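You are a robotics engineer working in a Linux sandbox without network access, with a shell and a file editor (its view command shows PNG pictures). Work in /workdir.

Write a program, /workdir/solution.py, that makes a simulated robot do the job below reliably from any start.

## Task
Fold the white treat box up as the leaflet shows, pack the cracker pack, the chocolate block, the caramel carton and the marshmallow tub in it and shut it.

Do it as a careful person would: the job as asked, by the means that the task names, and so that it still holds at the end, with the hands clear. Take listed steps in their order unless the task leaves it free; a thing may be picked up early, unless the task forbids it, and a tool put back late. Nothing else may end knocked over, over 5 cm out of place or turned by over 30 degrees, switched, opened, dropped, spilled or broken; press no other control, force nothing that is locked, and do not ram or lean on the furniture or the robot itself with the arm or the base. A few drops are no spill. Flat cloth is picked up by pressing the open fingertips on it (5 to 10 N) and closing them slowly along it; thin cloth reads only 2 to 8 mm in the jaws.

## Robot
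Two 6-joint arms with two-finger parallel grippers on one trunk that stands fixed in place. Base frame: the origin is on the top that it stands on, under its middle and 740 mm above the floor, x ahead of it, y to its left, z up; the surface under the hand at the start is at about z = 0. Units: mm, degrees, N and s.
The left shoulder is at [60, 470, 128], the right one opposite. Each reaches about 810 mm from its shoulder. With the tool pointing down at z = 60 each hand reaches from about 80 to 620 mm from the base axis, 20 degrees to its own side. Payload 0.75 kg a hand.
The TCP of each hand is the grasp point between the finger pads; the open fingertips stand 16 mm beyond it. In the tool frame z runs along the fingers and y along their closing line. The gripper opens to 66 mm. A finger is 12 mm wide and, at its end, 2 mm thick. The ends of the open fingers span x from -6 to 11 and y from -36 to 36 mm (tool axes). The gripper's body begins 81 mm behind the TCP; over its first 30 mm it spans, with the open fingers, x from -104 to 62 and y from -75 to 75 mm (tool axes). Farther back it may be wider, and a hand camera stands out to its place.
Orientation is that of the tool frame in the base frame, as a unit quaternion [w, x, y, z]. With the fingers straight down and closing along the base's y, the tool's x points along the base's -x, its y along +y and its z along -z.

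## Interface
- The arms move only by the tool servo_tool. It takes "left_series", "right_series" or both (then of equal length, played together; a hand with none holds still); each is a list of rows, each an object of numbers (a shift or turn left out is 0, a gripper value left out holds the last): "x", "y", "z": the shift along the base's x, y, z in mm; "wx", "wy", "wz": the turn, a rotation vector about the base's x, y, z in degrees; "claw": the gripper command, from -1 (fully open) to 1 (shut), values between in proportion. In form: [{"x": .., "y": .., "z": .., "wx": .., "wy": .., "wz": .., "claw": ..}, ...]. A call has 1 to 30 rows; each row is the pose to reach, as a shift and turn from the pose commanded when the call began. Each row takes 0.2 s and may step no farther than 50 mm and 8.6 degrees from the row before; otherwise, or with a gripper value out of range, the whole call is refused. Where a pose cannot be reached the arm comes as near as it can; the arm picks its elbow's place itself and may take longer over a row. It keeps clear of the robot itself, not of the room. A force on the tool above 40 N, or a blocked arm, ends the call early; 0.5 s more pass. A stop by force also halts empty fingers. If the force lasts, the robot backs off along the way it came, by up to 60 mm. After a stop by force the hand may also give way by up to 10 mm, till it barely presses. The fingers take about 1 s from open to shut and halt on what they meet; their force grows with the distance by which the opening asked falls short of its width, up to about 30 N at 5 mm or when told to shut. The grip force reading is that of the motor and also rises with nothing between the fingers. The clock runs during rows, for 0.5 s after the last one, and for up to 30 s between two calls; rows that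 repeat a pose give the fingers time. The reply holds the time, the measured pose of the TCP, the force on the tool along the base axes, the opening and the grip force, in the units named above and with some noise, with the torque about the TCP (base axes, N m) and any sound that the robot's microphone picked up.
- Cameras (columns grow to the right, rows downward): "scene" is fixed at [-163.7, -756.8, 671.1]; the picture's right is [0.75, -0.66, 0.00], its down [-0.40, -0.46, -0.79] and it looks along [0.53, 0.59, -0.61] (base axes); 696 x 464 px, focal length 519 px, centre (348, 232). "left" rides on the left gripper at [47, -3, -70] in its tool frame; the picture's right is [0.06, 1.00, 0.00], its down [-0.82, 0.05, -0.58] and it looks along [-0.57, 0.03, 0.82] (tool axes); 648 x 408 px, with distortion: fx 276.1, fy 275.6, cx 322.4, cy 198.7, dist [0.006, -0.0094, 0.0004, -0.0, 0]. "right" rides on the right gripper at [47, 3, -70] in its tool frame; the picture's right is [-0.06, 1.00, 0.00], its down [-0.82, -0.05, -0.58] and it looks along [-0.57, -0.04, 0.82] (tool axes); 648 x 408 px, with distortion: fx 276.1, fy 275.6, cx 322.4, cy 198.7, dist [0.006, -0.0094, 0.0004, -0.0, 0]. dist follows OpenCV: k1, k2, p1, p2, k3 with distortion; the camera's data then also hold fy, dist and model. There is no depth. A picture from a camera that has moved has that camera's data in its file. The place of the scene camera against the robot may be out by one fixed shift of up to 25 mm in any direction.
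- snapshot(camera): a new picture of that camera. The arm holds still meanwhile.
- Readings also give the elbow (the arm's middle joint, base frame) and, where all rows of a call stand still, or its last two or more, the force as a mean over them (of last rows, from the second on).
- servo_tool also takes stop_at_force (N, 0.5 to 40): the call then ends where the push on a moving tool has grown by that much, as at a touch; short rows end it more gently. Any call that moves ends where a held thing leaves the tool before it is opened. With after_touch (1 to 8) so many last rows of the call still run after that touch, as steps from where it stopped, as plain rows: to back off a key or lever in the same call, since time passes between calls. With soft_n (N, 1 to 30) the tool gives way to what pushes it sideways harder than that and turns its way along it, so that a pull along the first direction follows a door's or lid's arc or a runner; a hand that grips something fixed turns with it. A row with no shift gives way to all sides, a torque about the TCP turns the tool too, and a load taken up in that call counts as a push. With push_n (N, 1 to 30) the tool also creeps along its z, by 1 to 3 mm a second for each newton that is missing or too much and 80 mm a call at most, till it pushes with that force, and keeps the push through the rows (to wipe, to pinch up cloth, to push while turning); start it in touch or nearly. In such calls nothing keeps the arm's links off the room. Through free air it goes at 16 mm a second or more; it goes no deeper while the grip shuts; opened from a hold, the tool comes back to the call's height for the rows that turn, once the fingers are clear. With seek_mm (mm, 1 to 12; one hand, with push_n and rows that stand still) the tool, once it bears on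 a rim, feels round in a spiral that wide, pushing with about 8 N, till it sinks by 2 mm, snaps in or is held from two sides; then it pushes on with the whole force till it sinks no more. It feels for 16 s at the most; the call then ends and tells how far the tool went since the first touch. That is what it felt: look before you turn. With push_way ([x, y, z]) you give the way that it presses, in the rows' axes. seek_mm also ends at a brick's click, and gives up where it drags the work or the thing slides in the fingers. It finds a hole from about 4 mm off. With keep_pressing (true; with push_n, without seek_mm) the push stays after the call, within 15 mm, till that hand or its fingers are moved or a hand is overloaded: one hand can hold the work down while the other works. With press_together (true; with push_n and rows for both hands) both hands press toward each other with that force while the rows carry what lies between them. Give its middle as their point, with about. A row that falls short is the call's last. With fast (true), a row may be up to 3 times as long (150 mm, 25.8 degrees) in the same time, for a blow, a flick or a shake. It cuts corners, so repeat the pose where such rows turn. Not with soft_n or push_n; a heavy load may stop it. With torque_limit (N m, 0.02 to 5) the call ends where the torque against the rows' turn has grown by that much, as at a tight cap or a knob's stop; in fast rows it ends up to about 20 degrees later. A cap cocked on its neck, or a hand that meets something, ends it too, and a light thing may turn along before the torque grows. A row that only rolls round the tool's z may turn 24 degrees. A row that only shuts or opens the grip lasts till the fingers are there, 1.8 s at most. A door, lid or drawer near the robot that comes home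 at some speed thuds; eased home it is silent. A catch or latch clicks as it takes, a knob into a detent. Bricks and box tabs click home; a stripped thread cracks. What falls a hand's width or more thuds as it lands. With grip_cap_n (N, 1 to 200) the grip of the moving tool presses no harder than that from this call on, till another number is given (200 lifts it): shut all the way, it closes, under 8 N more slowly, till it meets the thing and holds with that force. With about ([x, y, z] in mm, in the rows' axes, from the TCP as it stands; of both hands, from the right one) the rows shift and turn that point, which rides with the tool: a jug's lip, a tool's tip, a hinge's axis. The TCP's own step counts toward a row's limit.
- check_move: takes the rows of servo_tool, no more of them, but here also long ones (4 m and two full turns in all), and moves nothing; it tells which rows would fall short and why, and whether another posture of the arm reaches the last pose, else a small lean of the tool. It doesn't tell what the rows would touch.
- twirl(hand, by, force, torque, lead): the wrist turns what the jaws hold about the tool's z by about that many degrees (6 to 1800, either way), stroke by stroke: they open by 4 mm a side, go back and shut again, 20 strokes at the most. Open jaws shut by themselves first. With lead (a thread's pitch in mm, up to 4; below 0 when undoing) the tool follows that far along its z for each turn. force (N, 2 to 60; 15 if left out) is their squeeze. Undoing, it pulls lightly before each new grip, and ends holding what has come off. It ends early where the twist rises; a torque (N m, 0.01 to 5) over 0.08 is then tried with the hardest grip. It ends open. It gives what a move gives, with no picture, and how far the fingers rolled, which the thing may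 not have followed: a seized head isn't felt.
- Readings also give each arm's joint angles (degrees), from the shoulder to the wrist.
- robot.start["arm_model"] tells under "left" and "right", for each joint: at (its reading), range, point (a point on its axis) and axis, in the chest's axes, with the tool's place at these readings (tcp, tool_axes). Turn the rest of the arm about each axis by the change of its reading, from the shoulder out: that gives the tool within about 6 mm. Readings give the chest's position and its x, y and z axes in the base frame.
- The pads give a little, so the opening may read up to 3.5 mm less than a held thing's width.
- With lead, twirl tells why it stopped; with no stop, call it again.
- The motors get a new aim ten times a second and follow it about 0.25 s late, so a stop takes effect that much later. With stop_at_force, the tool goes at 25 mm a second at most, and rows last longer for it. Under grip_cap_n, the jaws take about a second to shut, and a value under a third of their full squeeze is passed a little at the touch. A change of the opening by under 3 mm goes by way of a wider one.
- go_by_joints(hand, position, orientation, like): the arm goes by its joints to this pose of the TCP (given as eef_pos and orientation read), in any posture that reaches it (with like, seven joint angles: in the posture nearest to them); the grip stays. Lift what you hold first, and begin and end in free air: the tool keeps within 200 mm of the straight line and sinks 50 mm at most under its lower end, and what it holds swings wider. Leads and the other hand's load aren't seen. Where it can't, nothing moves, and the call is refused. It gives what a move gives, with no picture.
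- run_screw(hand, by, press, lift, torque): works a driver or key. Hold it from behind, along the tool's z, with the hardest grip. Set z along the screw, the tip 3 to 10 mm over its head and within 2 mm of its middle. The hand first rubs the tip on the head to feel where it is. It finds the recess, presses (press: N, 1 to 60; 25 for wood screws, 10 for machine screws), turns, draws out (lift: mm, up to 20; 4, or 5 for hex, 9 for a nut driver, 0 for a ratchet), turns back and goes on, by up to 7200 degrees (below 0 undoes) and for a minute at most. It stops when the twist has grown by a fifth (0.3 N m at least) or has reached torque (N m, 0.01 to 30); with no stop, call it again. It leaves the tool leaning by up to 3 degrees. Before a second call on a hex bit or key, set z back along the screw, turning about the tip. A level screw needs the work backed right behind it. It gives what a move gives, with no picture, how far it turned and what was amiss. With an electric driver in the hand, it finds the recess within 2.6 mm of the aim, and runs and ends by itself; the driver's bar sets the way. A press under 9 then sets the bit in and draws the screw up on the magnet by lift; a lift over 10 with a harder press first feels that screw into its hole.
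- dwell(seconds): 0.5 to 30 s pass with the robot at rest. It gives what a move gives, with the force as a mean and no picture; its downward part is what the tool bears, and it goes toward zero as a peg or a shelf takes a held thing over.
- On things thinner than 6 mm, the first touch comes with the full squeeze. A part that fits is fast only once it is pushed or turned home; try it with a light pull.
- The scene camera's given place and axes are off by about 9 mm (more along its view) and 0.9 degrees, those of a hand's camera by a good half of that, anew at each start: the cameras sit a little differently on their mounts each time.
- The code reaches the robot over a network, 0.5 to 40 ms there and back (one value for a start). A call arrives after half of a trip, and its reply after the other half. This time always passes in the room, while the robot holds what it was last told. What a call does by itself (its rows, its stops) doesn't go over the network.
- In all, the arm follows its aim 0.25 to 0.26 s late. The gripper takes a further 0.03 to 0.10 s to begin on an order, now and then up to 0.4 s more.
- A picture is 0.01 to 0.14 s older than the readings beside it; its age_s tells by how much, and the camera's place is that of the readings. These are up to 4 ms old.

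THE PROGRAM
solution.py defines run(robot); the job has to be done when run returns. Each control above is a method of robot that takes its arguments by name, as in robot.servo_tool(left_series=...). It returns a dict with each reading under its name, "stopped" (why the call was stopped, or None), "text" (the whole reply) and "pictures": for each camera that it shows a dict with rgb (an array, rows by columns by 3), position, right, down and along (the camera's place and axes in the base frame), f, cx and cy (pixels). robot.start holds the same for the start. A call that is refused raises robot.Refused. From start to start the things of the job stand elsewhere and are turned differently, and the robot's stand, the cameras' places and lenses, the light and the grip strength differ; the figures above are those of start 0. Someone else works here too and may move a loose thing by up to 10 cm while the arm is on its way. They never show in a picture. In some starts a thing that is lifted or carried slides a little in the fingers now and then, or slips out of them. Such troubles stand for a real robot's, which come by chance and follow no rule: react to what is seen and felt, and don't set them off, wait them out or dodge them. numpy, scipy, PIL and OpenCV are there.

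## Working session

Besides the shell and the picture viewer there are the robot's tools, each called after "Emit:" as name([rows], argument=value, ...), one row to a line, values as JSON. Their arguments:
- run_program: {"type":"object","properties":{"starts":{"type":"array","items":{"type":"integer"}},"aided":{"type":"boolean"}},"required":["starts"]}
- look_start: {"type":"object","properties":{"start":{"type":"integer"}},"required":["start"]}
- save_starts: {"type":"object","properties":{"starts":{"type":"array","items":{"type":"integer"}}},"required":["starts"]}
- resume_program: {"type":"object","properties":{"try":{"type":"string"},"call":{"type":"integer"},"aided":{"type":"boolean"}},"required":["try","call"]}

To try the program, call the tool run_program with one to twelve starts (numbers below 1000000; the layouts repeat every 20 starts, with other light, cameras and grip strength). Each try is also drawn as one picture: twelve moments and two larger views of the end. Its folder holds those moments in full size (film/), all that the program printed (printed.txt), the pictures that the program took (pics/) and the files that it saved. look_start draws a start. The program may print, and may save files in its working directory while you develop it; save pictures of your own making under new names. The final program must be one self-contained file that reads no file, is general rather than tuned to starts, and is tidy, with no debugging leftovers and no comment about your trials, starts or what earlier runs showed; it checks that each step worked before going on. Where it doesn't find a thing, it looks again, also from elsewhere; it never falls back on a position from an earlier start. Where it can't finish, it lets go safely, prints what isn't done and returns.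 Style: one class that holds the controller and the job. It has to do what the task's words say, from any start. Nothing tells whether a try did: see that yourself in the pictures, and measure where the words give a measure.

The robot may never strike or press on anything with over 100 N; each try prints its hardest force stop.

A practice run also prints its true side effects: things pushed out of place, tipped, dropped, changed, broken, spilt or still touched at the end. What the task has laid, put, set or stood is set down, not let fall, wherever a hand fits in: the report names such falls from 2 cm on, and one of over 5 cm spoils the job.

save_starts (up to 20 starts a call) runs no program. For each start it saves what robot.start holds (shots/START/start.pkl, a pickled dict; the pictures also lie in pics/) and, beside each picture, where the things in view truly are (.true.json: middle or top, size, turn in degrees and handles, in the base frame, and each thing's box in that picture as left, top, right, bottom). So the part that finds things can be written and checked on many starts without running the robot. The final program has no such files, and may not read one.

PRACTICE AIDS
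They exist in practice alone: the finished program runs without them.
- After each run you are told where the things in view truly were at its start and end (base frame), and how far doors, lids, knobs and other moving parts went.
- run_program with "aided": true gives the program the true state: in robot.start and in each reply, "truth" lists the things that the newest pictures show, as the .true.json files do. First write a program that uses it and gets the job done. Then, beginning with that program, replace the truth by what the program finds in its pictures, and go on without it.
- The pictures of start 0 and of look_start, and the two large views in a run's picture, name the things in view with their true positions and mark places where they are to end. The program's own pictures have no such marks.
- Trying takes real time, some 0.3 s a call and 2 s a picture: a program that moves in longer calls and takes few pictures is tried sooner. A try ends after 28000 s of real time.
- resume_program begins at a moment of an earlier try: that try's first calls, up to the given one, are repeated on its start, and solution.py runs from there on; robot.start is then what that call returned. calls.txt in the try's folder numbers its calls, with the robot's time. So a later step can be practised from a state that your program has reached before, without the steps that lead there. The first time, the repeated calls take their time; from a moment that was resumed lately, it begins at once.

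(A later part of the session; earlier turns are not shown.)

```bash
cd /workdir/src; cat d_treats.py
```

```text
    # ------------------------------------------------------------------ finding the treats

    def plan(self, view, centre, radius, z, cell):
        """A square of the plane at height z as a view shows it: points, colours, free part."""
        span = np.arange(-radius, radius, cell)
        grid = np.stack(np.meshgrid(centre[0] + span, centre[1] + span, z), -1)[:, :, 0]
        pixels = self.project(view, grid)
        return (grid, self.pick(view.colour, pixels) / self.white[view.hand],
                self.pick(view.free, pixels))

    @staticmethod
    def edge_field(image, faint):
        """Directions of an image's edges as doubled angles; all but faint edges count alike."""
        down, across = np.gradient(np.atleast_3d(image), axis=(0, 1))
        field = np.dstack([(across ** 2 - down ** 2).sum(2), 2 * (across * down).sum(2)])
        return np.float32(field / ((across ** 2 + down ** 2).sum(2, keepdims=True) + faint ** 2))

    def patterns(self, name, yaw, cell):
        """The print on a treat's top and the edge field of its outline, turned by yaw."""
        treat, (ink, top) = TREATS[name], np.zeros((2, 401, 401), np.float32)
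        for half, y, height in treat.lines:
            corners = np.rint(200 + 4 * np.array([(-half, y - height / 2), (half, y + height / 2)]))
            cv2.rectangle(ink, *corners.astype(int), 1, -1)
        corner = 2 * np.array(treat.size[:2])
        if name == TUB:
            cv2.circle(top, (200, 200), corner[0], 1, -1)
        else:
            cv2.rectangle(top, 200 - corner, 200 + corner, 1, -1)
            cv2.rectangle(ink, 212 - corner, 188 + corner, 1, 5)

        def turned(image, margin):
            half = int(((corner[0] if name == TUB else norm(corner)) / 4 + margin) / cell)
            turn = cv2.getRotationMatrix2D((200, 200), -yaw, 1 / (4 * cell))
            turn[:, 2] += half - 200
            return cv2.warpAffine(cv2.GaussianBlur(image, (0, 0), 6), turn, (2 * half + 1,) * 2)

        return turned(ink, -3), self.edge_field(turned(top, 5), .3 * cell)

    def match_treat(self, view, name, centre, radius, cell=2.):
        """Best match of a treat's print and colour near a place: its score and pose."""
        treat = TREATS[name]
        grid, colour, free = self.plan(view, centre, radius + 50, treat.size[2], cell)

        def blur(image, width):
            return cv2.GaussianBlur(image, (0, 0), width / cell)

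        red = colour[..., 0] + .1
        paper = cv2.morphologyEx(red, cv2.MORPH_OPEN if treat.ink > 0 else cv2.MORPH_CLOSE,
                                 cv2.getStructuringElement(cv2.MORPH_ELLIPSE, (int(11 / cell) | 1,) * 2))
        ink = blur(abs(np.log(red / paper)) * free * ((paper > .8) | (treat.ink > 0)), 1.2)
        off = np.log((blur(colour, 7) + .25) / (vec(*treat.colour) + .25))
        likeness = blur(free / (1 + off.var(2) / .004 + off.mean(2) ** 2 / .09), 7)
        window = self.patterns(name, 0, cell)[0].shape
        spread = np.sqrt(abs(cv2.blur(ink ** 2, window) - cv2.blur(ink, window) ** 2) + .025 ** 2)
        edges = self.edge_field(np.log(colour + .15), .03 * cell) * free[..., None]
        best = 0, None
        for yaw in np.arange(0, 360, 4 * cell):
            label, outline = self.patterns(name, yaw, cell)
            printed = cv2.matchTemplate(ink, label, cv2.TM_CCOEFF) / (label.size * label.std())
            shaped = cv2.matchTemplate(edges, outline, cv2.TM_CCORR) / norm(outline).sum()
            both = (np.pad(printed, len(label) // 2) / spread).clip(0) * np.pad(shaped, len(outline) // 2)
            score = np.sqrt(both.clip(0)) * (.55 + .45 * likeness)
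            if score.max() > best[0]:
                best = score.max(), vec(*grid.reshape(-1, 3)[score.argmax(), :2], yaw)
        return best

    def spot_treat(self, name, views):
        """Poses at which a treat seems to lie in these views, the likeliest first."""
        matches = sorted((self.match_treat(view, name, view.place, 330) for view in views),
                         key=lambda match: -match[0])
        poses = []
        for score, pose in matches:
            if score > .35 and all(norm((pose - other)[:2]) > 40 for other in poses):
                poses.append(pose)
        return poses[:3]

    def bare_spots(self, views):
        """Places on the table as (x, y, distance to the nearest thing that stands out from it)."""
        total = count = 1e-5
        for view in views:
            grid, colour, free = self.plan(view, (300, 150), 400, 0, 4)
            weight = (free * (view.place[2] / norm(grid - view.place)) ** 8)[..., None]
            total, count = total + weight * colour, count + weight
        table = cv2.GaussianBlur(100 * np.log(total / count + .1) + 231, (0, 0), 2).astype(np.uint8)
        odd = cv2.absdiff(table, cv2.medianBlur(table, 41)).max(2)
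        edges = cv2.morphologyEx(table, cv2.MORPH_GRADIENT, np.ones((5, 5))).max(2)
        bare = (odd < 24) & (edges < 26) & (table.max(2) > 120)
        gap = 4 * cv2.distanceTransform(bare.astype(np.uint8), cv2.DIST_L2, 5)
        return np.dstack([grid[..., :2], gap])[::3, ::3].reshape(-1, 3)

    # ------------------------------------------------------------------ moving the treats

    def merit(self, hand, tip, tool):
        """How well a hand can work in a pose near the table; below zero if it cannot."""
        if not all(self.reachable(hand, tip + z * UP, tool, 8) for z in (0, 115)):
            return -1
        q = self.inverse(hand, tip + 60 * UP, tool)
        strain = 2 * max(0, 65 - q[2]) + abs(q[5]) / 50
        return 200 + min(self.room(tip, tool), 50) - strain - 300 * (1 + tool[2, 2])

    @staticmethod
    def grip_pose(name, pose, lean):
        """Fingertip point and tool axes for holding a treat by its long sides."""
        tool = rot(z=pose[2]) @ rot(y=lean) @ DOWN
        return placed(pose, (4 - 8 * sin(lean), 0, TREATS[name].size[2] / 4 + 1)), tool

    def choose_grip(self, name, pose):
        """Hand, turn and lean with which a treat is taken best: the left hand if it can."""
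        for hand in HANDS:
            merit, turn, lean = max(
                (self.merit(hand, *self.grip_pose(name, pose + turn * UP, lean)), turn, lean)
                for turn in (np.arange(0, 360, 15) - pose[2] if name == TUB else (0, 180))
                for lean in (0, -10, 10, -20, 20))
            if merit > 0:
                return hand, turn, lean
        return None

    def inspect(self, name, pose):
        """Hovers over a treat till two looks agree on its pose; None if it is not there."""
        sure = False
        for aside, height in ((0, 110), (0, 85), (45, 110), (-25, 100), (25, 85), (0, 85)):
            grip = self.choose_grip(name, pose)
            if grip is None:
                return None
            hand, turn, lean = grip
            tip, tool = self.grip_pose(name, pose + turn * UP, lean)
            tip = tip + height * UP
            if self.reachable(hand, tip + aside * tool[:, 0], tool, 5):
                tip = tip + aside * tool[:, 0]
            self.stand_by(OTHER[hand])
            self.travel(hand, tip, tool, over=85)
            view = self.look(hand)
            score, seen = self.match_treat(view, name, pose, 130)
            agrees = score > .3 and norm((seen - pose)[:2]) < 8
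            if agrees and (sure or score > .42) and height < 110:
                return self.match_treat(view, name, seen, 6, 1.)[1]
            if score > .38:
                pose, sure = seen, True
        return None

    def guesses(self, name):
        """Where a treat was seen last, then where new surveys of the table suggest."""
        if name in self.treats:
            yield self.treats[name]
        for hand in HANDS:
            yield from self.spot_treat(name, self.survey(hand))

    def find_treat(self, name):
        for guess in self.guesses(name):
            pose = self.inspect(name, guess)
            if pose is not None:
                self.treats[name] = pose
                return pose
        raise InterruptedError(f"the {name} is not to be seen")

    def carry(self, name, grip, target, height):
        """Takes up the treat that the hand hovers over, and sets it down at a pose."""
        hand, turn, lean = grip
        width = TREATS[name].size[1]
        tip, tool = self.grip_pose(name, self.treats[name] + turn * UP, lean)
        self.travel(hand, tip + 60 * UP, tool, over=85)
        self.approach(hand, (tip + 38 * UP, tool))
        self.move(hand, (tip, tool), step=5, settle=4)
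        if norm(self.pose(hand)[0] - tip) > 8:
            raise InterruptedError(f"the fingers do not get down round the {name}")
        self.move(hand, (tip, tool, 0), settle=3, grip_cap_n=20)
        self.held = hand, name
        for waypoint in (tip + height * UP, tool), None:
            if not self.holding():
                raise InterruptedError(f"the {name} is not in the hand")
            if waypoint:
                self.move(hand, waypoint, step=20)
        tip, tool = self.grip_pose(name, target, lean)
        self.travel(hand, tip + height * UP, tool, 0, over=0)
        self.approach(hand, (tip + (height - 12) * UP, tool))
        self.move(hand, (tip + 12 * UP, tool), step=15)
        self.let_go()

    def holding(self):
        return bool(self.held) and abs(self.opening(self.held[0]) + 3 - TREATS[self.held[1]].size[1]) < 9

    def let_go(self):
        """Sets down what is held, eases the fingers open and lifts both hands clear."""
        if self.held:
            hand, name = self.held
            tip, tool = self.goal[hand][:2]
            self.treats[name] = vec(tip[0], tip[1], atan2(-tool[0, 1], tool[1, 1]))
            low = vec(tip[0], tip[1], self.grip_pose(name, tip, 0)[0][2] - 1)
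            with suppress(InterruptedError):
                if self.holding():
                    self.move(hand, (low, tool, 0), step=5, settle=3)
            self.held = None
        for hand in HANDS:
            tip, tool = self.goal[hand][:2]
            if tip[2] < 100:
                self.move(hand, (tip, tool, min(self.opening(hand) + 11, OPEN), NO_FORCE), jaw=OPEN,
                          settle=4, slippery=True, grip_cap_n=200)
                self.move(hand, (vec(tip[0], tip[1], 100), tool), step=15, slippery=True)

    @staticmethod
    def off_work_space(points):
        """How far points lie from the ground over which the box's middle moves."""
        return norm(points[..., :2] - np.clip(points[..., :2], (200, -500), (350, 75)))

    def spare_pose(self, name, grip):
        """The nearest bare spot outside the work space or, for the right hand, in easy reach of
        the left one."""
        hand, turn, lean = grip
        pose, spots = self.treats[name], self.spots
        gap = np.min([spots[:, 2]] + [norm((spots - other)[:, :2]) - 42
                                      for key, other in self.treats.items() if key != name], 0)
        reach = norm((spots - SHOULDER[LEFT])[:, :2])
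        fit = (gap > 35) & (reach > 170) & (reach < 560) & (spots[:, 0] > 10)
        if hand == LEFT:
            fit &= (self.off_work_space(spots) > 170) & (abs(spots[:, 1] - 270) < 110)
        cost = norm((spots - pose)[:, :2]) + 30 * np.maximum(0, 55 - gap)
        for x, y, _ in spots[fit][cost[fit].argsort()]:
            merit, change = max(
                (self.merit(hand, *self.grip_pose(name, (x, y, pose[2] + turn + change), lean))
                 - abs(change) / 15, change) for change in range(-180, 180, 30))
            if merit > 170:
                return vec(x, y, pose[2] + turn + change)
        raise InterruptedError(f"there is no room to set the {name} aside")

    def find_treats(self):
        views = self.survey(LEFT)
        self.spots = self.bare_spots(views)
        for name in TREATS:
            for pose in self.spot_treat(name, views)[:1]:
                self.treats[name] = pose
        for name in TREATS:
            self.find_treat(name)
        return True

    def set_aside(self, name):
        pose = self.find_treat(name)
        grip = self.choose_grip(name, pose)
        if self.off_work_space(pose) > 150 and pose[1] > 0:
            return True
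        self.carry(name, grip, self.spare_pose(name, grip), 46)
        return False

    def pack(self, name):
        self.locate(LEFT, 0, 85, ACROSS[LEFT], height=100)
        pose = self.find_treat(name)
        x, y, _ = (pose - self.box) @ rot(z=self.box[2])
        if abs(x) < 52 and -55 < y < 48:
            return True
        grip = self.choose_grip(name, pose)
        if grip[0] == RIGHT:
            target = self.spare_pose(name, grip)
        else:
            target = max((placed(self.box, (*TREATS[name].place, self.box[2] + turn)) for turn in (0, 180)),
                         key=lambda pose: self.merit(LEFT, *self.grip_pose(name, pose, grip[2])))
        self.carry(name, grip, target, 66)
        return False
```

```bash
cd /workdir/src; cp -r /workdir/src /workdir/src_066; cat > x7.py <<'EOF'
def tell(j,tag):
    r=j.robot; p,T=j.pose(LEFT); f=(p-T[:,1]*j.opening(LEFT)/2-placed(r.box+j.shift,NO_FORCE))@rot(z=j.box[2])
    print('%s %.0f/%.0f/%.0f(%.0f,%.0f)F%.0f,%.0f w%.0f s%.0f'%(tag,r.ang('front wall'),r.ang('wall top'),r.ang('inner wall'),f[1],f[2],*j.reading['left_force'][1:],j.opening(LEFT),r.ang('far side')),end='; ',file=r.out,flush=True)
def experiment(j):
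    def at(wall,tilt,opening,push=0,radius=41):
        return j.at(*(FRONT+radius*ray(wall)-ray(tilt)*opening/2),rot(x=tilt)@DOWN,opening,push*ray(wall-90))
    j.move(LEFT,at(52,-38,OPEN),step=9); tell(j,'in')
    j.move(LEFT,at(52,-38,0),step=9,settle=3); tell(j,'shut')
    for f in np.linspace(0,1,5)[1:]:
        j.move(LEFT,at(52-37*f,-38+53*f,0,min(12,25*f),41+3*f),step=5,turn=4,settle=0,slippery=True); tell(j,'b%.0f'%(90*f))
    j.move(LEFT,at(35,0,0,0,44),at(30,0,50,0,55),slippery=True); tell(j,'open')
    j.move(LEFT,j.at(0,135,100)); tell(j,'up')
    j.move(LEFT,j.over_front(35,0,70),j.over_front(35,20,28),j.over_front(40,60),step=15); tell(j,'on')
    j.move(LEFT,*(j.over_front(a,70,push=5) for a in range(46,90,6)),step=9,settle=0); tell(j,'fw')
    for b in range(70,156,18): j.roll_front(np.r_[b:b+18:6]); tell(j,b+12)
    j.pinch_front(); tell(j,'pinch'); j.let_go(); tell(j,'end'); j.say(j.robot.box+j.shift-j.box)
EOF
python st.py 066_start319 656; ./mk.sh state.py x7.py; sed -n 655,660p ../runs/066_start319/calls.txt | cut -c1-150; ls ../runs/066_start319
```

```text
655 1193.6 s servo_tool
656 1198.3 s servo_tool
657 1201.1 s servo_tool
658 1204.6 s servo_tool
659 1206.3 s servo_tool
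660 1208.1 s servo_tool
calls.txt
film
film.png
log.pkl
out.txt
pics
printed.txt
solution.py
```

Emit:
resume_program(try="066_start319", call=656, aided=true)

```text
start 319: the program ran to its end; ended at 1205 s after 3 calls; force stops 3, the hardest at 40 N; side effects: treat box is still touched; treat box roll is still touched; treat box inner is still touched; picture: runs/067_start319/film.png
truly, at the start (base frame, mm): white treat box middle [228.0, -153.0, 2.0], turned 150.0 degrees; cracker pack middle [142.0, 115.0, 15.0], turned -90.0 degrees; white treat box inside top [227.0, -155.0, 3.0], turned 150.0 degrees; chocolate block middle [312.0, 176.0, 10.0], turned 168.0 degrees; caramel carton middle [506.0, 138.0, 15.0], turned 88.0 degrees; marshmallow tub middle [371.0, 49.0, 18.0], turned 84.0 degrees; white treat box front wall middle [288.0, -49.0, 2.0], turned to -0.0 degrees (shut 90.0, open 0.0); white treat box wall top middle [302.0, -25.0, 2.0], turned to -0.0 degrees (shut 90.0, open 0.0); white treat box inner wall middle [315.0, -2.0, 2.0], turned to 0.0 degrees (shut 90.0, open 0.0); white treat box left side middle [328.0, -211.0, 2.0], turned to 0.0 degrees (shut 90.0, open 0.0); white treat box left front ear middle [389.0, -105.0, 2.0], turned to -0.0 degrees (shut 90.0, open 0.0); white treat box right side middle [127.0, -95.0, 2.0], turned to 0.0 degrees (shut 90.0, open 0.0); white treat box right front ear middle [189.0, 11.0, 2.0], turned to -0.0 degrees (shut 90.0, open 0.0); white treat box back wall middle [167.0, -258.0, 2.0], turned to -0.0 degrees (shut 90.0, open 0.0); white treat box left back ear middle [267.0, -315.0, 2.0], turned to 0.0 degrees (shut 90.0, open 0.0); white treat box right back ear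 middle [67.0, -199.0, 2.0], turned to 0.0 degrees (shut 90.0, open 0.0)
truly, at the end (base frame, mm): white treat box middle [262.0, -89.0, 2.0], turned 180.0 degrees; cracker pack middle [99.0, 217.0, 15.0], turned -91.0 degrees; white treat box inside top [262.0, -91.0, 3.0], turned 180.0 degrees; chocolate block middle [231.0, 256.0, 10.0], turned 168.0 degrees; caramel carton middle [506.0, 138.0, 15.0], turned 88.0 degrees; marshmallow tub middle [424.0, 230.0, 18.0], turned -5.0 degrees; white treat box inner wall middle [263.0, 51.0, 67.0], turned to 7.6 degrees (shut 90.0, open 0.0); white treat box wall top middle [263.0, 38.0, 43.0], turned to 3.9 degrees (shut 90.0, open 0.0); white treat box front wall middle [262.0, 22.0, 21.0], turned to 52.6 degrees (shut 90.0, open 0.0); white treat box back wall middle [261.0, -210.0, 2.0], turned to 0.1 degrees (shut 90.0, open 0.0); white treat box left front ear middle [328.0, 3.0, 29.0], turned to 91.1 degrees (shut 90.0, open 0.0); white treat box right front ear middle [197.0, 3.0, 29.0], turned to 93.0 degrees (shut 90.0, open 0.0); white treat box right side middle [167.0, -89.0, 26.0], turned to 82.9 degrees (shut 90.0, open 0.0); white treat box left side middle [357.0, -90.0, 25.0], turned to 82.3 degrees (shut 90.0, open 0.0); white treat box right back ear middle [156.0, -206.0, 24.0], turned to -25.1 degrees (shut 90.0, open 0.0); white treat box left back ear middle [366.0, -208.0, 24.0], turned to -20.5 degrees (shut 90.0, open 0.0)
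truly, parts that move: white treat box front wall turns from 90 (shut) to 0 (open) degrees: -0 at the start, -0.2 to 74.5 on the way, 52.6 at the end; white treat box wall top turns from 90 (shut) to 0 (open) degrees: -0 at the start, -6.3 to 14 on the way, 3.9 at the end; white treat box inner wall turns from 90 (shut) to 0 (open) degrees: 0 at the start, -11.4 to 50.6 on the way, 7.6 at the end; white treat box left side turns from 90 (shut) to 0 (open) degrees: 0 at the start, 0 to 153.8 on the way, 82.3 at the end; white treat box left front ear turns from 90 (shut) to 0 (open) degrees: -0 at the start, -46.1 to 172 on the way, 91.1 at the end; white treat box right side turns from 90 (shut) to 0 (open) degrees: 0 at the start, 0 to 154 on the way, 82.9 at the end; white treat box right front ear turns from 90 (shut) to 0 (open) degrees: -0 at the start, -49.8 to 172 on the way, 93 at the end; white treat box back wall turns from 90 (shut) to 0 (open) degrees: -0 at the start, -0.1 to 0.3 on the way, 0.1 at the end
```

```bash
cd /workdir; cat $(ls -d runs/* | tail -1)/out.txt
```

```text
in 72/-0/22(64,95)F6,13 w65 s82; shut 68/-6/-11(117,53)F15,15 w2 s82; 659 ! row 4 (left hand):  at 40 N n  LS82 RS83 LFE91 RFE93 FW53 WT4 IW8
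659 Traceback (most recent call last):
  File "solution.py", line 1495, in run
    try: experiment(j)
  File "solution.py", line 1508, in experiment
    j.move(LEFT,at(52-37*f,-38+53*f,0,min(12,25*f),41+3*f),step=5,turn=4,settle=0,slippery=True); tell(j,'b%.0f'%(90*f))
  File "solution.py", line 318, in move
    self.move_both({hand: waypoints}, **options)
  File "solution.py", line 1450, in move_both
    try: super().move_both(ways,**k)
  File "solution.py", line 313, in move_both
    raise InterruptedError(stop)
InterruptedError: stopped in row 4 (left hand): the force on the tool passed its limit at 40 N (the readings are from after the stop); the commanded pose is now the measured one
```

```bash
cd /workdir/src; python - <<'EOF'
from ed import *
sub('x7.py',"j.move(LEFT,at(52,-38,OPEN),step=9); tell(j,'in')","j.move(LEFT,at(62,-38,OPEN,0,84),at(38,-38,OPEN,0,84),at(24,-38,OPEN,0,43),step=15); tell(j,'in')")
sub('x7.py',"j.move(LEFT,at(52,-38,0),step=9,settle=3)","j.move(LEFT,at(47,-38,0),step=9,settle=3)")
sub('x7.py',"at(52-37*f,","at(47-32*f,")
EOF
./mk.sh state.py x7.py
```

```text
(no output)
```

Emit:
resume_program(try="066_start319", call=656, aided=true)

```text
start 319: the program ran to its end; ended at 1219 s after 11 calls; force stops 0; side effects: treat box is still touched; treat box inner is still touched; picture: runs/068_start319/film.png
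truly, at the start (base frame, mm): white treat box middle [228.0, -153.0, 2.0], turned 150.0 degrees; cracker pack middle [142.0, 115.0, 15.0], turned -90.0 degrees; white treat box inside top [227.0, -155.0, 3.0], turned 150.0 degrees; chocolate block middle [312.0, 176.0, 10.0], turned 168.0 degrees; caramel carton middle [506.0, 138.0, 15.0], turned 88.0 degrees; marshmallow tub middle [371.0, 49.0, 18.0], turned 84.0 degrees; white treat box front wall middle [288.0, -49.0, 2.0], turned to -0.0 degrees (shut 90.0, open 0.0); white treat box wall top middle [302.0, -25.0, 2.0], turned to -0.0 degrees (shut 90.0, open 0.0); white treat box inner wall middle [315.0, -2.0, 2.0], turned to 0.0 degrees (shut 90.0, open 0.0); white treat box left side middle [328.0, -211.0, 2.0], turned to 0.0 degrees (shut 90.0, open 0.0); white treat box left front ear middle [389.0, -105.0, 2.0], turned to -0.0 degrees (shut 90.0, open 0.0); white treat box right side middle [127.0, -95.0, 2.0], turned to 0.0 degrees (shut 90.0, open 0.0); white treat box right front ear middle [189.0, 11.0, 2.0], turned to -0.0 degrees (shut 90.0, open 0.0); white treat box back wall middle [167.0, -258.0, 2.0], turned to -0.0 degrees (shut 90.0, open 0.0); white treat box left back ear middle [267.0, -315.0, 2.0], turned to 0.0 degrees (shut 90.0, open 0.0); white treat box right back ear middle [67.0, -199.0, 2.0], turned to 0.0 degrees (shut 90.0, open 0.0)
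truly, at the end (base frame, mm): white treat box middle [262.0, -89.0, 1.0], turned 180.0 degrees; cracker pack middle [99.0, 217.0, 15.0], turned -91.0 degrees; white treat box inside top [262.0, -90.0, 3.0], turned 180.0 degrees; caramel carton middle [506.0, 138.0, 15.0], turned 88.0 degrees; marshmallow tub middle [424.0, 230.0, 18.0], turned -5.0 degrees; white treat box inner wall middle [262.0, -2.0, 50.0], turned to 16.6 degrees (shut 90.0, open 0.0); white treat box wall top middle [262.0, 25.0, 46.0], turned to 93.2 degrees (shut 90.0, open 0.0); white treat box front wall middle [262.0, 18.0, 23.0], turned to 65.0 degrees (shut 90.0, open 0.0); white treat box left front ear middle [325.0, -3.0, 26.0], turned to 103.5 degrees (shut 90.0, open 0.0); white treat box back wall middle [261.0, -210.0, 2.0], turned to 0.2 degrees (shut 90.0, open 0.0); white treat box right front ear middle [198.0, -1.0, 26.0], turned to 101.8 degrees (shut 90.0, open 0.0); white treat box right side middle [170.0, -89.0, 26.0], turned to 88.9 degrees (shut 90.0, open 0.0); white treat box left side middle [354.0, -89.0, 26.0], turned to 88.7 degrees (shut 90.0, open 0.0); white treat box right back ear middle [158.0, -206.0, 25.0], turned to -25.1 degrees (shut 90.0, open 0.0); white treat box left back ear middle [363.0, -207.0, 25.0], turned to -20.5 degrees (shut 90.0, open 0.0); white treat box lid middle [261.0, -325.0, 2.0], turned to -0.2 degrees (shut 90.0, open 0.0)
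truly, parts that move: white treat box front wall turns from 90 (shut) to 0 (open) degrees: -0 at the start, -0 to 74.5 on the way, 65 at the end; white treat box wall top turns from 90 (shut) to 0 (open) degrees: -0 at the start, -2.7 to 93.2 on the way, 93.2 at the end; white treat box inner wall turns from 90 (shut) to 0 (open) degrees: 0 at the start, 0 to 33.7 on the way, 16.6 at the end; white treat box left side turns from 90 (shut) to 0 (open) degrees: 0 at the start, 0 to 88.7 on the way, 88.7 at the end; white treat box left front ear turns from 90 (shut) to 0 (open) degrees: -0 at the start, -0 to 103.5 on the way, 103.5 at the end; white treat box right side turns from 90 (shut) to 0 (open) degrees: 0 at the start, 0 to 88.9 on the way, 88.9 at the end; white treat box right front ear turns from 90 (shut) to 0 (open) degrees: -0 at the start, -0 to 101.8 on the way, 101.8 at the end; white treat box back wall turns from 90 (shut) to 0 (open) degrees: -0 at the start, -0 to 0.2 on the way, 0.2 at the end
```

```bash
cd /workdir; cat $(ls -d runs/* | tail -1)/out.txt | grep -v -E "^ "
```

```text
in 34/1/22(81,62)F-2,-2 w66 s82; shut 51/-3/11(121,32)F-4,1 w2 s82; b22 49/5/16(122,32)F-0,4 w4 s82; b45 43/17/20(124,28)F1,14 w8 s82; b68 34/44/20(127,24)F8,16 w11 s82; b90 1/92/18(144,5)F14,5 w3 s82; open 24/49/19(93,32)F7,0 w50 s82; up 24/46/19(107,103)F-6,0 w50 s82; on 33/59/25(128,57)F2,0 w6 s82; fw 65/79/25(75,64)F12,11 w33 s83; 667 Traceback (most recent call last):
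InterruptedError: the inner wall does not pass over the ears
```

```bash
cd /workdir/src; cat ed.py; python - <<'EOF'
from ed import *
between('f_fold.py','    def under_front(','    def pinch_front(','''    def under_front(self, finger, tilt=-38, opening=OPEN, force=NO_FORCE):
        """Waypoint with the outer fingertip of the leaning hand at a point."""
        return self.at(*(finger - ray(tilt) * opening / 2), rot(x=tilt) @ DOWN, opening, force)

    def behind_front(self, wall, reach, push=0., tilt=-38, opening=OPEN):
        """Waypoint with the outer fingertip behind the front wall, reach mm beyond its top."""
        return self.under_front(FRONT + WALL * ray(wall) + reach * ray(wall + 10), tilt, opening,
                                push * ray(wall + 100))

    def raise_front(self):
        """Runs a fingertip in under the inner wall and swings the front wall up."""
        self.approach(LEFT, *(self.under_front(vec(0, y, z)) for y, z in ((220, 10), (208, 10))))
        self.move(LEFT, *(self.under_front(vec(0, y, 6)) for y in (203, 190)),
                  *(self.behind_front(wall, 36, 3) for wall in range(4, 85, 5)), step=9, settle=0)
        self.move(LEFT, self.behind_front(55, 36), step=15, settle=0)

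    def crease_wall_top(self):
        """Clamps the inner wall and the narrow wall top flat, and rocks them over as one."""
        self.move(LEFT, self.behind_front(30, 36), self.behind_front(20, -5), step=15)
        self.move(LEFT, self.behind_front(47, -7, opening=0), step=9, settle=3)
        self.move(LEFT, *(self.behind_front(47 - 32 * f, 3 * f - 7, -min(10, 25 * f), 53 * f - 38, 0)
                          for f in (.25, .5, .75, 1)), step=5, turn=4, slippery=True)
        self.move(LEFT, self.behind_front(35, -4, 0, 0, 0), self.behind_front(25, 10, 0, 0, 45),
                  slippery=True)

    def roll_front(self):
        """Stands the front wall up with one finger and rolls the inner wall over the ears with the
        other."""
        def astride(bend):
            inner = FRONT + WALL * ray(91) + np.interp(bend, (20, 110, 160), (21, 24, 42)) * ray(91 + bend)
            tilt = np.interp(bend, (50, 90, 140), (-48, -25, 0))
            span = (np.interp(bend, (60, 90, 130, 145), (97, 101, 101, 98)) - inner[1]) / cos(tilt)
            force = (np.interp(bend, (50, 80, 110, 140), (4, 14, 14, 0)) * ray(181 + bend)
                     - np.interp(bend, (120, 140), (0, 6)) * UP)
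            return self.under_front(inner + span * ray(tilt), tilt, span, force)

        self.move(LEFT, self.behind_front(20, 15), self.behind_front(12, -3),
                  *(self.behind_front(wall, -7, wall / 20, np.interp(wall, (50, 80), (-38, -48)))
                    for wall in range(18, 91, 6)), step=12, slippery=True)
        for bends in np.arange(50, 156, 6).reshape(-1, 3):
            self.move(LEFT, *map(astride, bends), settle=0, slippery=True)
            self.tell(bends[-1])
            if self.pose(LEFT)[0][2] > max(40, self.goal[LEFT][0][2] + 7):
                raise InterruptedError("the inner wall does not pass over the ears")

''')
between('f_fold.py','        if wall < 28:','        self.pinch_front()\n        self.let_go()\n        return False','''        if bend < 45:
            if wall < 28:
                self.raise_front()
            self.crease_wall_top()
        self.roll_front()
''')
s=open('x7.py').read().split('def experiment')[0]+'''Dev.tell=tell
def experiment(j):
    j.move(LEFT, j.behind_front(55, 36), step=15, settle=0)
    j.crease_wall_top(); tell(j,'cr'); j.roll_front()
    j.pinch_front(); tell(j,'pinch'); j.let_go(); tell(j,'end'); j.say(j.robot.box+j.shift-j.box)
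'''
open('x7.py','w').write(s)
EOF
grep -n "def pinch_front" -B3 -A3 f_fold.py; grep -n "def lock_front" -A22 f_fold.py; ./mk.sh state.py x7.py
```

```text
def sub(f,a,b,cnt=1):
    s=open(f).read(); assert a in s,(f,a); open(f,'w').write(s.replace(a,b,cnt))
def between(f,a,b,new):
    s=open(f).read(); i=s.index(a); j=s.index(b,i) if b else len(s); open(f,'w').write(s[:i]+new+s[j:])
199-            if self.pose(LEFT)[0][2] > max(40, self.goal[LEFT][0][2] + 7):
200-                raise InterruptedError("the inner wall does not pass over the ears")
201-
202:    def pinch_front(self):
203-        """Pinches the foot of the inner wall home, rocking so that its tabs ride over the floor,
204-        and strokes it down so that they catch in their slots."""
205-        rocking = (86, 8, 29, 0, (0, 0, -2)), (90, 10, 0, 0, (0, 3, 2)), (93, 9, 0, -9, (0, 6, 5))
214:    def lock_front(self):
215-        self.locate(LEFT, -20, 105, DOWN, "front wall", "wall top", height=110)
216-        wall, bend = self.angles["front wall"], self.angles["inner wall"] + self.angles["wall top"]
217-        if wall > 80 and bend > 100:
218-            self.angles.update({name: 89. for name, angle in self.angles.items() if angle > 60})
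219-            return True
220-        if self.slide(BODY_PLACE, 25):
221-            return False
222-        self.travel(LEFT, *self.under_front(vec(0, 225, 100))[:2])
223-        self.hold(RIGHT, 0, -35, rot(x=35) @ ACROSS[RIGHT], 20)
224-        if bend < 45:
225-            if wall < 28:
226-                self.raise_front()
227-            self.crease_wall_top()
228-        self.roll_front()
229-        self.pinch_front()
230-        self.let_go()
231-        return False
232-
233-    def press_tabs(self):
234-        """Presses on the front wall's top till its tabs have clicked into their slots."""
235-        self.locate(LEFT, 0, 110, ACROSS[LEFT], height=110)
236-        if self.attempt:
```

Emit:
resume_program(try="066_start319", call=656, aided=true)

```text
start 319: the program ran to its end; ended at 1242 s after 20 calls; force stops 0; side effects: none; picture: runs/069_start319/film.png
truly, at the start (base frame, mm): white treat box middle [228.0, -153.0, 2.0], turned 150.0 degrees; cracker pack middle [142.0, 115.0, 15.0], turned -90.0 degrees; white treat box inside top [227.0, -155.0, 3.0], turned 150.0 degrees; chocolate block middle [312.0, 176.0, 10.0], turned 168.0 degrees; caramel carton middle [506.0, 138.0, 15.0], turned 88.0 degrees; marshmallow tub middle [371.0, 49.0, 18.0], turned 84.0 degrees; white treat box front wall middle [288.0, -49.0, 2.0], turned to -0.0 degrees (shut 90.0, open 0.0); white treat box wall top middle [302.0, -25.0, 2.0], turned to -0.0 degrees (shut 90.0, open 0.0); white treat box inner wall middle [315.0, -2.0, 2.0], turned to 0.0 degrees (shut 90.0, open 0.0); white treat box left side middle [328.0, -211.0, 2.0], turned to 0.0 degrees (shut 90.0, open 0.0); white treat box left front ear middle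 [389.0, -105.0, 2.0], turned to -0.0 degrees (shut 90.0, open 0.0); white treat box right side middle [127.0, -95.0, 2.0], turned to 0.0 degrees (shut 90.0, open 0.0); white treat box right front ear middle [189.0, 11.0, 2.0], turned to -0.0 degrees (shut 90.0, open 0.0); white treat box back wall middle [167.0, -258.0, 2.0], turned to -0.0 degrees (shut 90.0, open 0.0); white treat box left back ear middle [267.0, -315.0, 2.0], turned to 0.0 degrees (shut 90.0, open 0.0); white treat box right back ear middle [67.0, -199.0, 2.0], turned to 0.0 degrees (shut 90.0, open 0.0)
truly, at the end (base frame, mm): white treat box middle [262.0, -89.0, 2.0], turned 180.0 degrees; cracker pack middle [99.0, 217.0, 15.0], turned -91.0 degrees; white treat box inside top [262.0, -91.0, 3.0], turned 180.0 degrees; chocolate block middle [231.0, 256.0, 10.0], turned 168.0 degrees; caramel carton middle [506.0, 138.0, 15.0], turned 88.0 degrees; marshmallow tub middle [424.0, 230.0, 18.0], turned -5.0 degrees; white treat box wall top middle [262.0, 5.0, 51.0], turned to 69.9 degrees (shut 90.0, open 0.0); white treat box inner wall middle [262.0, 1.0, 28.0], turned to 107.8 degrees (shut 90.0, open 0.0); white treat box front wall middle [262.0, 8.0, 26.0], turned to 89.7 degrees (shut 90.0, open 0.0); white treat box left front ear middle [325.0, 4.0, 26.0], turned to 89.6 degrees (shut 90.0, open 0.0); white treat box right front ear middle [199.0, 5.0, 26.0], turned to 89.6 degrees (shut 90.0, open 0.0); white treat box right side middle [170.0, -88.0, 26.0], turned to 89.2 degrees (shut 90.0, open 0.0); white treat box left side middle [354.0, -89.0, 26.0], turned to 89.2 degrees (shut 90.0, open 0.0); white treat box back wall middle [261.0, -210.0, 2.0], turned to -0.0 degrees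 (shut 90.0, open 0.0); white treat box right back ear middle [158.0, -206.0, 25.0], turned to -25.1 degrees (shut 90.0, open 0.0); white treat box left back ear middle [362.0, -208.0, 25.0], turned to -20.4 degrees (shut 90.0, open 0.0)
truly, parts that move: white treat box front wall turns from 90 (shut) to 0 (open) degrees: -0 at the start, -0 to 91.7 on the way, 89.7 at the end; white treat box wall top turns from 90 (shut) to 0 (open) degrees: -0 at the start, -2.9 to 97.2 on the way, 69.9 at the end; white treat box inner wall turns from 90 (shut) to 0 (open) degrees: 0 at the start, 0 to 108.3 on the way, 107.8 at the end; white treat box left side turns from 90 (shut) to 0 (open) degrees: 0 at the start, 0 to 90 on the way, 89.2 at the end; white treat box left front ear turns from 90 (shut) to 0 (open) degrees: -0 at the start, -0 to 101.6 on the way, 89.6 at the end; white treat box right side turns from 90 (shut) to 0 (open) degrees: 0 at the start, 0 to 90 on the way, 89.2 at the end; white treat box right front ear turns from 90 (shut) to 0 (open) degrees: -0 at the start, -0 to 102.9 on the way, 89.6 at the end; white treat box back wall turns from 90 (shut) to 0 (open) degrees: -0 at the start, -0 to 0.2 on the way, -0 at the end
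```

```bash
cd /workdir; cat $(ls -d runs/* | tail -1)/out.txt | grep -v -E "^ "
```

```text
cr 24/47/17(99,32)F1,-0 w45 s82; 62 92/49/29(76,57)F11,6 w28 s82; 80 89/78/39(74,44)F2,7 w31 s88; 98 88/96/42(76,34)F7,4 w31 s90; 116 88/97/47(75,30)F7,5 w30 s90; 134 88/97/47(71,25)F9,4 w28 s90; 152 89/97/61(77,19)F-1,14 w21 s90; pinch 90/70/108(87,3)F5,19 w18 s89; end 90/70/108(75,103)F-5,-0 w29 s89; 676 [ 0.9  2.4 -0.1]
```

```bash
cd /workdir/src; cat mkdata.py ev.py ov.py cases.py; ls ../data | wc -l; df -h /workdir | tail -1; python - <<'EOF'
s=open('x7.py').read().split('def experiment')[0]+'''def experiment(j):
    j.note=''
    j.move(LEFT, j.behind_front(55, 36), step=15, settle=0)
    j.crease_wall_top(); tell(j,'cr'); j.let_go()
    pinch=j.pinch_front; j.pinch_front=lambda:None
    j.lock_front(); del j.pinch_front; j.say(j.note)
    j.play('tabs')
'''
s=s.replace("pinch=j.pinch_front; j.pinch_front=lambda:None","Dev.pinch_front=lambda s:None").replace("del j.pinch_front","del Dev.pinch_front")
open('x7.py','w').write(s)
EOF
./mk.sh state.py x7.py; echo CHEAT=1 >> ../solution.py
```

```text
# mkdata.py dirs... -> /workdir/data/<dir>.pkl : list of fit cases
from load import *
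os.makedirs('/workdir/data',exist_ok=True)
for d in sys.argv[1:]:
    L=pickle.load(open(d+'/log.pkl','rb'))
    files=sorted(glob.glob(d+'/pics/*.png'),key=lambda f:int(os.path.basename(f).split('_')[0])); snaps=[l for l in L if l['tag']=='snap']; files=files[len(files)-len(snaps):]; k=0; S=[]; C=[]
    for l in L:
        if 'left_eef_pos' in l: rd={a:b for a,b in l.items() if a.startswith(('left_','right_'))}
        if l['tag']=='snap':
            (h,p),=l['pictures'].items(); f=files[k]; k+=1
            if h!='scene': S.append((h,p,os.path.abspath(f),rd))
        if 'fit' in l and 'state' in l:
            st=pickle.loads(l['state'])[0]
            C.append(dict(n=l['n'],snaps=S[-l['fit'][0]:],panels=l['fit'][1],box=l['fit'][2],angles=l['fit'][3],tbox=None if l['tbox'] is None else l['tbox']+st['shift'],tang=l['tang'],st={a:st.get(a) for a in('offsets','mount','white','k','attempt','box','angles')},d=os.path.basename(d)))
    pickle.dump(C,open('/workdir/data/'+os.path.basename(d)+'.pkl','wb')); print(d,len(C),end='; ')
# ev.py PATTERN [thresh]
from cases import *
from multiprocessing import Pool
def one(c):
    J,V=setup(c); t=time.time(); P=tuple('wall top' if n=='inner wall' else n for n in c['panels']); J.fit_box(V,P,0); return J.box,J.angles,J.share,time.time()-t
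if __name__=='__main__':
    C=[c for c in cases(sys.argv[1]) if c['tbox'] is not None and (len(sys.argv)<3 or eval(sys.argv[2]))]; R=Pool(2).map(one,C); E=[]
    G={}
    for c,(b,a,sh,t) in zip(C,R):
        e=wrap(b-c['tbox']); P=list(c['panels']); T=c['tang']
        da=[a[n]-T[n]+(a['inner wall']-T['inner wall'])*(n=='wall top')+(a['wall top']-T['wall top'])*(n=='inner wall')+(a['back wall']-T['back wall'])*(n=='lid') for n in P]
        G.setdefault(tuple(n.replace('far ','').replace('near ','') for n in P) or (c['st']['k'] or 0)//8,[]).append([*e,sh,t,*da])
        if norm(e)>5 or sh<.5 or da and max(map(abs,da))>(4 if len(P)<2 else 9): print(c['d'][:3]+c['d'][9:],c['n'],e.round(1),'%.2f'%sh,' '.join('%s %.0f/%.0f'%(SN[n],a[n],T[n]) for n in P))
    for k,g in G.items(): g=np.array(g); print(k,len(g),'mean',np.delete(g,3,1).mean(0),'sd',np.delete(g,[3,4],1).std(0),'share %.2f %.2f'%(g[:,3].min(),g[:,3].mean()))
# ov.py 058:572 ...  overlay of the fit (suffix t: truth)
from cases import *
ims=[]
for a in sys.argv[1:]:
    p,n=a.split(':'); c=[c for c in cases(p) if c['n']==int(n.rstrip('t'))][0]; J,V=setup(c)
    if n[-1]=='t': J.box,J.angles=c['tbox'],dict(c['tang'],floor=0)
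    else: J.fit_box(V,tuple('wall top' if n=='inner wall' else n for n in c['panels']),0)
    im=[draw(J,v,J.box,J.angles) for v in V]; ims+=im+[im[0]*0]*(3-len(im))
mont(ims,3,.7)
from load import *
exec(open('/workdir/src/dbg.py').read().split('def truebox')[0])
def cases(pat): return sum([pickle.load(open(f,'rb')) for f in sorted(glob.glob(f'/workdir/data/{pat}*.pkl'))],[])
def setup(c):
    J=TreatBoxJob.__new__(TreatBoxJob); vars(J).update(c['st']); J.rim,J.card_map=RIM; V=[]
    for h,p,f,rd in c['snaps']:
        J.reading=rd; V.append(J.view(h,dict(p,rgb=cv2.imread(f)[...,::-1])))
    J.box=c['box'].copy(); J.angles=dict(c['angles']); return J,V
def draw(J,v,box,ang):
    im=np.array(v.lens['rgb']).copy(); e=J.card_edges(v,box,ang); m,a,s=J.edge_pixels(e,box,ang); fr=J.pick(v.free,m)>.5
    for p,l in zip(m[fr],e.line[fr]): cv2.circle(im,tuple(np.rint(p*4).astype(int)),5,(255,255,0) if l else (255,0,0),-1,cv2.LINE_AA,2)
    return im
50
/dev/vda        252G  7.8G   74G  10% /
```

Emit:
resume_program(try="066_start319", call=656, aided=true)

```text
start 319: the program ran to its end; ended at 1362 s after 79 calls; force stops 0; side effects: none; picture: runs/070_start319/film.png
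truly, at the start (base frame, mm): white treat box middle [228.0, -153.0, 2.0], turned 150.0 degrees; cracker pack middle [142.0, 115.0, 15.0], turned -90.0 degrees; white treat box inside top [227.0, -155.0, 3.0], turned 150.0 degrees; chocolate block middle [312.0, 176.0, 10.0], turned 168.0 degrees; caramel carton middle [506.0, 138.0, 15.0], turned 88.0 degrees; marshmallow tub middle [371.0, 49.0, 18.0], turned 84.0 degrees; white treat box front wall middle [288.0, -49.0, 2.0], turned to -0.0 degrees (shut 90.0, open 0.0); white treat box wall top middle [302.0, -25.0, 2.0], turned to -0.0 degrees (shut 90.0, open 0.0); white treat box inner wall middle [315.0, -2.0, 2.0], turned to 0.0 degrees (shut 90.0, open 0.0); white treat box left side middle [328.0, -211.0, 2.0], turned to 0.0 degrees (shut 90.0, open 0.0); white treat box left front ear middle [389.0, -105.0, 2.0], turned to -0.0 degrees (shut 90.0, open 0.0); white treat box right side middle [127.0, -95.0, 2.0], turned to 0.0 degrees (shut 90.0, open 0.0); white treat box right front ear middle [189.0, 11.0, 2.0], turned to -0.0 degrees (shut 90.0, open 0.0); white treat box back wall middle [167.0, -258.0, 2.0], turned to -0.0 degrees (shut 90.0, open 0.0); white treat box left back ear middle [267.0, -315.0, 2.0], turned to 0.0 degrees (shut 90.0, open 0.0); white treat box right back ear middle [67.0, -199.0, 2.0], turned to 0.0 degrees (shut 90.0, open 0.0)
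truly, at the end (base frame, mm): white treat box middle [262.0, -88.0, 2.0], turned 180.0 degrees; cracker pack middle [99.0, 217.0, 15.0], turned -91.0 degrees; white treat box inside top [262.0, -89.0, 3.0], turned 180.0 degrees; chocolate block middle [231.0, 256.0, 10.0], turned 168.0 degrees; caramel carton middle [506.0, 138.0, 15.0], turned 88.0 degrees; marshmallow tub middle [424.0, 230.0, 18.0], turned -5.0 degrees; white treat box wall top middle [263.0, 6.0, 50.0], turned to 88.6 degrees (shut 90.0, open 0.0); white treat box inner wall middle [263.0, 2.0, 26.0], turned to 90.6 degrees (shut 90.0, open 0.0); white treat box front wall middle [263.0, 9.0, 26.0], turned to 89.4 degrees (shut 90.0, open 0.0); white treat box left front ear middle [325.0, 5.0, 26.0], turned to 89.6 degrees (shut 90.0, open 0.0); white treat box right front ear middle [200.0, 6.0, 26.0], turned to 89.6 degrees (shut 90.0, open 0.0); white treat box left side middle [354.0, -88.0, 26.0], turned to 89.1 degrees (shut 90.0, open 0.0); white treat box right side middle [170.0, -87.0, 26.0], turned to 89.1 degrees (shut 90.0, open 0.0); white treat box lid middle [260.0, -324.0, 2.0], turned to 0.0 degrees (shut 90.0, open 0.0); white treat box back wall middle [261.0, -208.0, 2.0], turned to -0.0 degrees (shut 90.0, open 0.0); white treat box left back ear middle [362.0, -207.0, 25.0], turned to -20.4 degrees (shut 90.0, open 0.0)
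truly, parts that move: white treat box front wall turns from 90 (shut) to 0 (open) degrees: -0 at the start, -0 to 91 on the way, 89.4 at the end; white treat box wall top turns from 90 (shut) to 0 (open) degrees: -0 at the start, -2.8 to 97.3 on the way, 88.6 at the end; white treat box inner wall turns from 90 (shut) to 0 (open) degrees: 0 at the start, 0 to 109 on the way, 90.6 at the end; white treat box left side turns from 90 (shut) to 0 (open) degrees: 0 at the start, 0 to 90 on the way, 89.1 at the end; white treat box left front ear turns from 90 (shut) to 0 (open) degrees: -0 at the start, -0 to 96.8 on the way, 89.6 at the end; white treat box right side turns from 90 (shut) to 0 (open) degrees: 0 at the start, 0 to 90 on the way, 89.1 at the end; white treat box right front ear turns from 90 (shut) to 0 (open) degrees: -0 at the start, -0 to 96.8 on the way, 89.6 at the end; white treat box back wall turns from 90 (shut) to 0 (open) degrees: -0 at the start, -0 to 0.2 on the way, -0 at the end
```

```bash
cd /workdir; cat $(ls -d runs/* | tail -1)/out.txt | grep -v -E "^ "
```

```text
cr 26/46/16(99,32)F4,-1 w45 s82; 62 90/55/27(76,56)F6,6 w29 s83; 80 88/86/35(77,43)F6,5 w31 s89; 98 88/97/42(77,35)F6,5 w32 s90; 116 88/97/49(77,31)F6,5 w29 s90; 134 88/97/49(73,26)F8,3 w28 s90; 152 89/97/61(77,19)F-0,15 w21 s90; 688  |LS82 RS83 LFE91 RFE93 FW26 WT46 IW16
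62 89/62/29(77,54)F9,3 w28 s86; 80 85/82/45(76,41)F2,4 w32 s89; 98 88/93/49(77,34)F7,5 w32 s89; 116 88/96/55(78,29)F8,4 w29 s90; 134 88/96/51(73,25)F10,4 w29 s90; 152 89/97/61(77,18)F-1,14 w21 s90; 688 #rfwoe |LS87 RS87 RFE89 FW49 WT56 IW29 |LS89 RS89 FW90 WT78 IW101
733 !  click, click WT89 IW91
723 #pth |
```

```bash
cd /workdir/src; python - <<'EOF'
from ed import *
sub('f_fold.py',"            self.tell(bends[-1])\n","")
EOF
python mkdata.py ../runs/066* ../runs/070*; echo; time python ev.py 0 "'front wall' in c['panels'] and c['tang']['far side']>79 and c['tang']['near side']>79 and (c['tang']['front wall']>85 or c['tang']['front wall']<5 or c['tang']['wall top']>40) and c['d']>'058'"
```

```text
../runs/066_start303 41; ../runs/066_start304 37; ../runs/066_start307 81; ../runs/066_start308 37; ../runs/066_start310 75; ../runs/066_start319 41; ../runs/070_start319 4; 
058203 593 [ 1.5 -0.1  0. ] 0.89 FW 89/90 WT 77/80
065315 689 [-0.2 -0.1  0.1] 0.88 FW 89/90 WT 91/78
066307 650 [-3.  -0.4  0.3] 0.71 FW 89/90 WT 85/82
('front wall', 'wall top') 42 mean [-0.7 -0.3 -0.   9.   0.4 -2.7] sd [0.9 0.4 0.2 1.7 5.8] share 0.63 0.78
real	3m34.310s
user	6m18.987s
sys	0m1.053s
```

```bash
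cd /workdir/src; cat ../runs/066_start303/out.txt | cut -c1-160 | head -12; ls ../runs/066_start303/film; cat ../runs/066_start303/printed.txt | head
```

```text
56 cal True [8, 7] box [ 246.5 -321.4  -11.8] shift [-0.1 -0.  -0.1] res 0.42
0 #ffc survey
56 #ft survey
89 #smta l
108 #scpa l
127 #scca l
152 #scba l
244 cal True [7, 7] box [254.8 -78.3  -1.5] shift [ 1.9 -0.5 -0.7] res 0.52
173 #sctm | slide | slide |
276 ! row 3 (right hand):  at 40 N   LS5
290 ! row 2 (right hand):  at 40 N   LS8
407 ! row 5 (right hand): left the tool  LS138
00_0s.png
01_78s.png
02_242s.png
03_452s.png
04_702s.png
05_863s.png
06_961s.png
07_1133s.png
08_1270s.png
09_1439s.png
10_1589s.png
11_1715s.png
```

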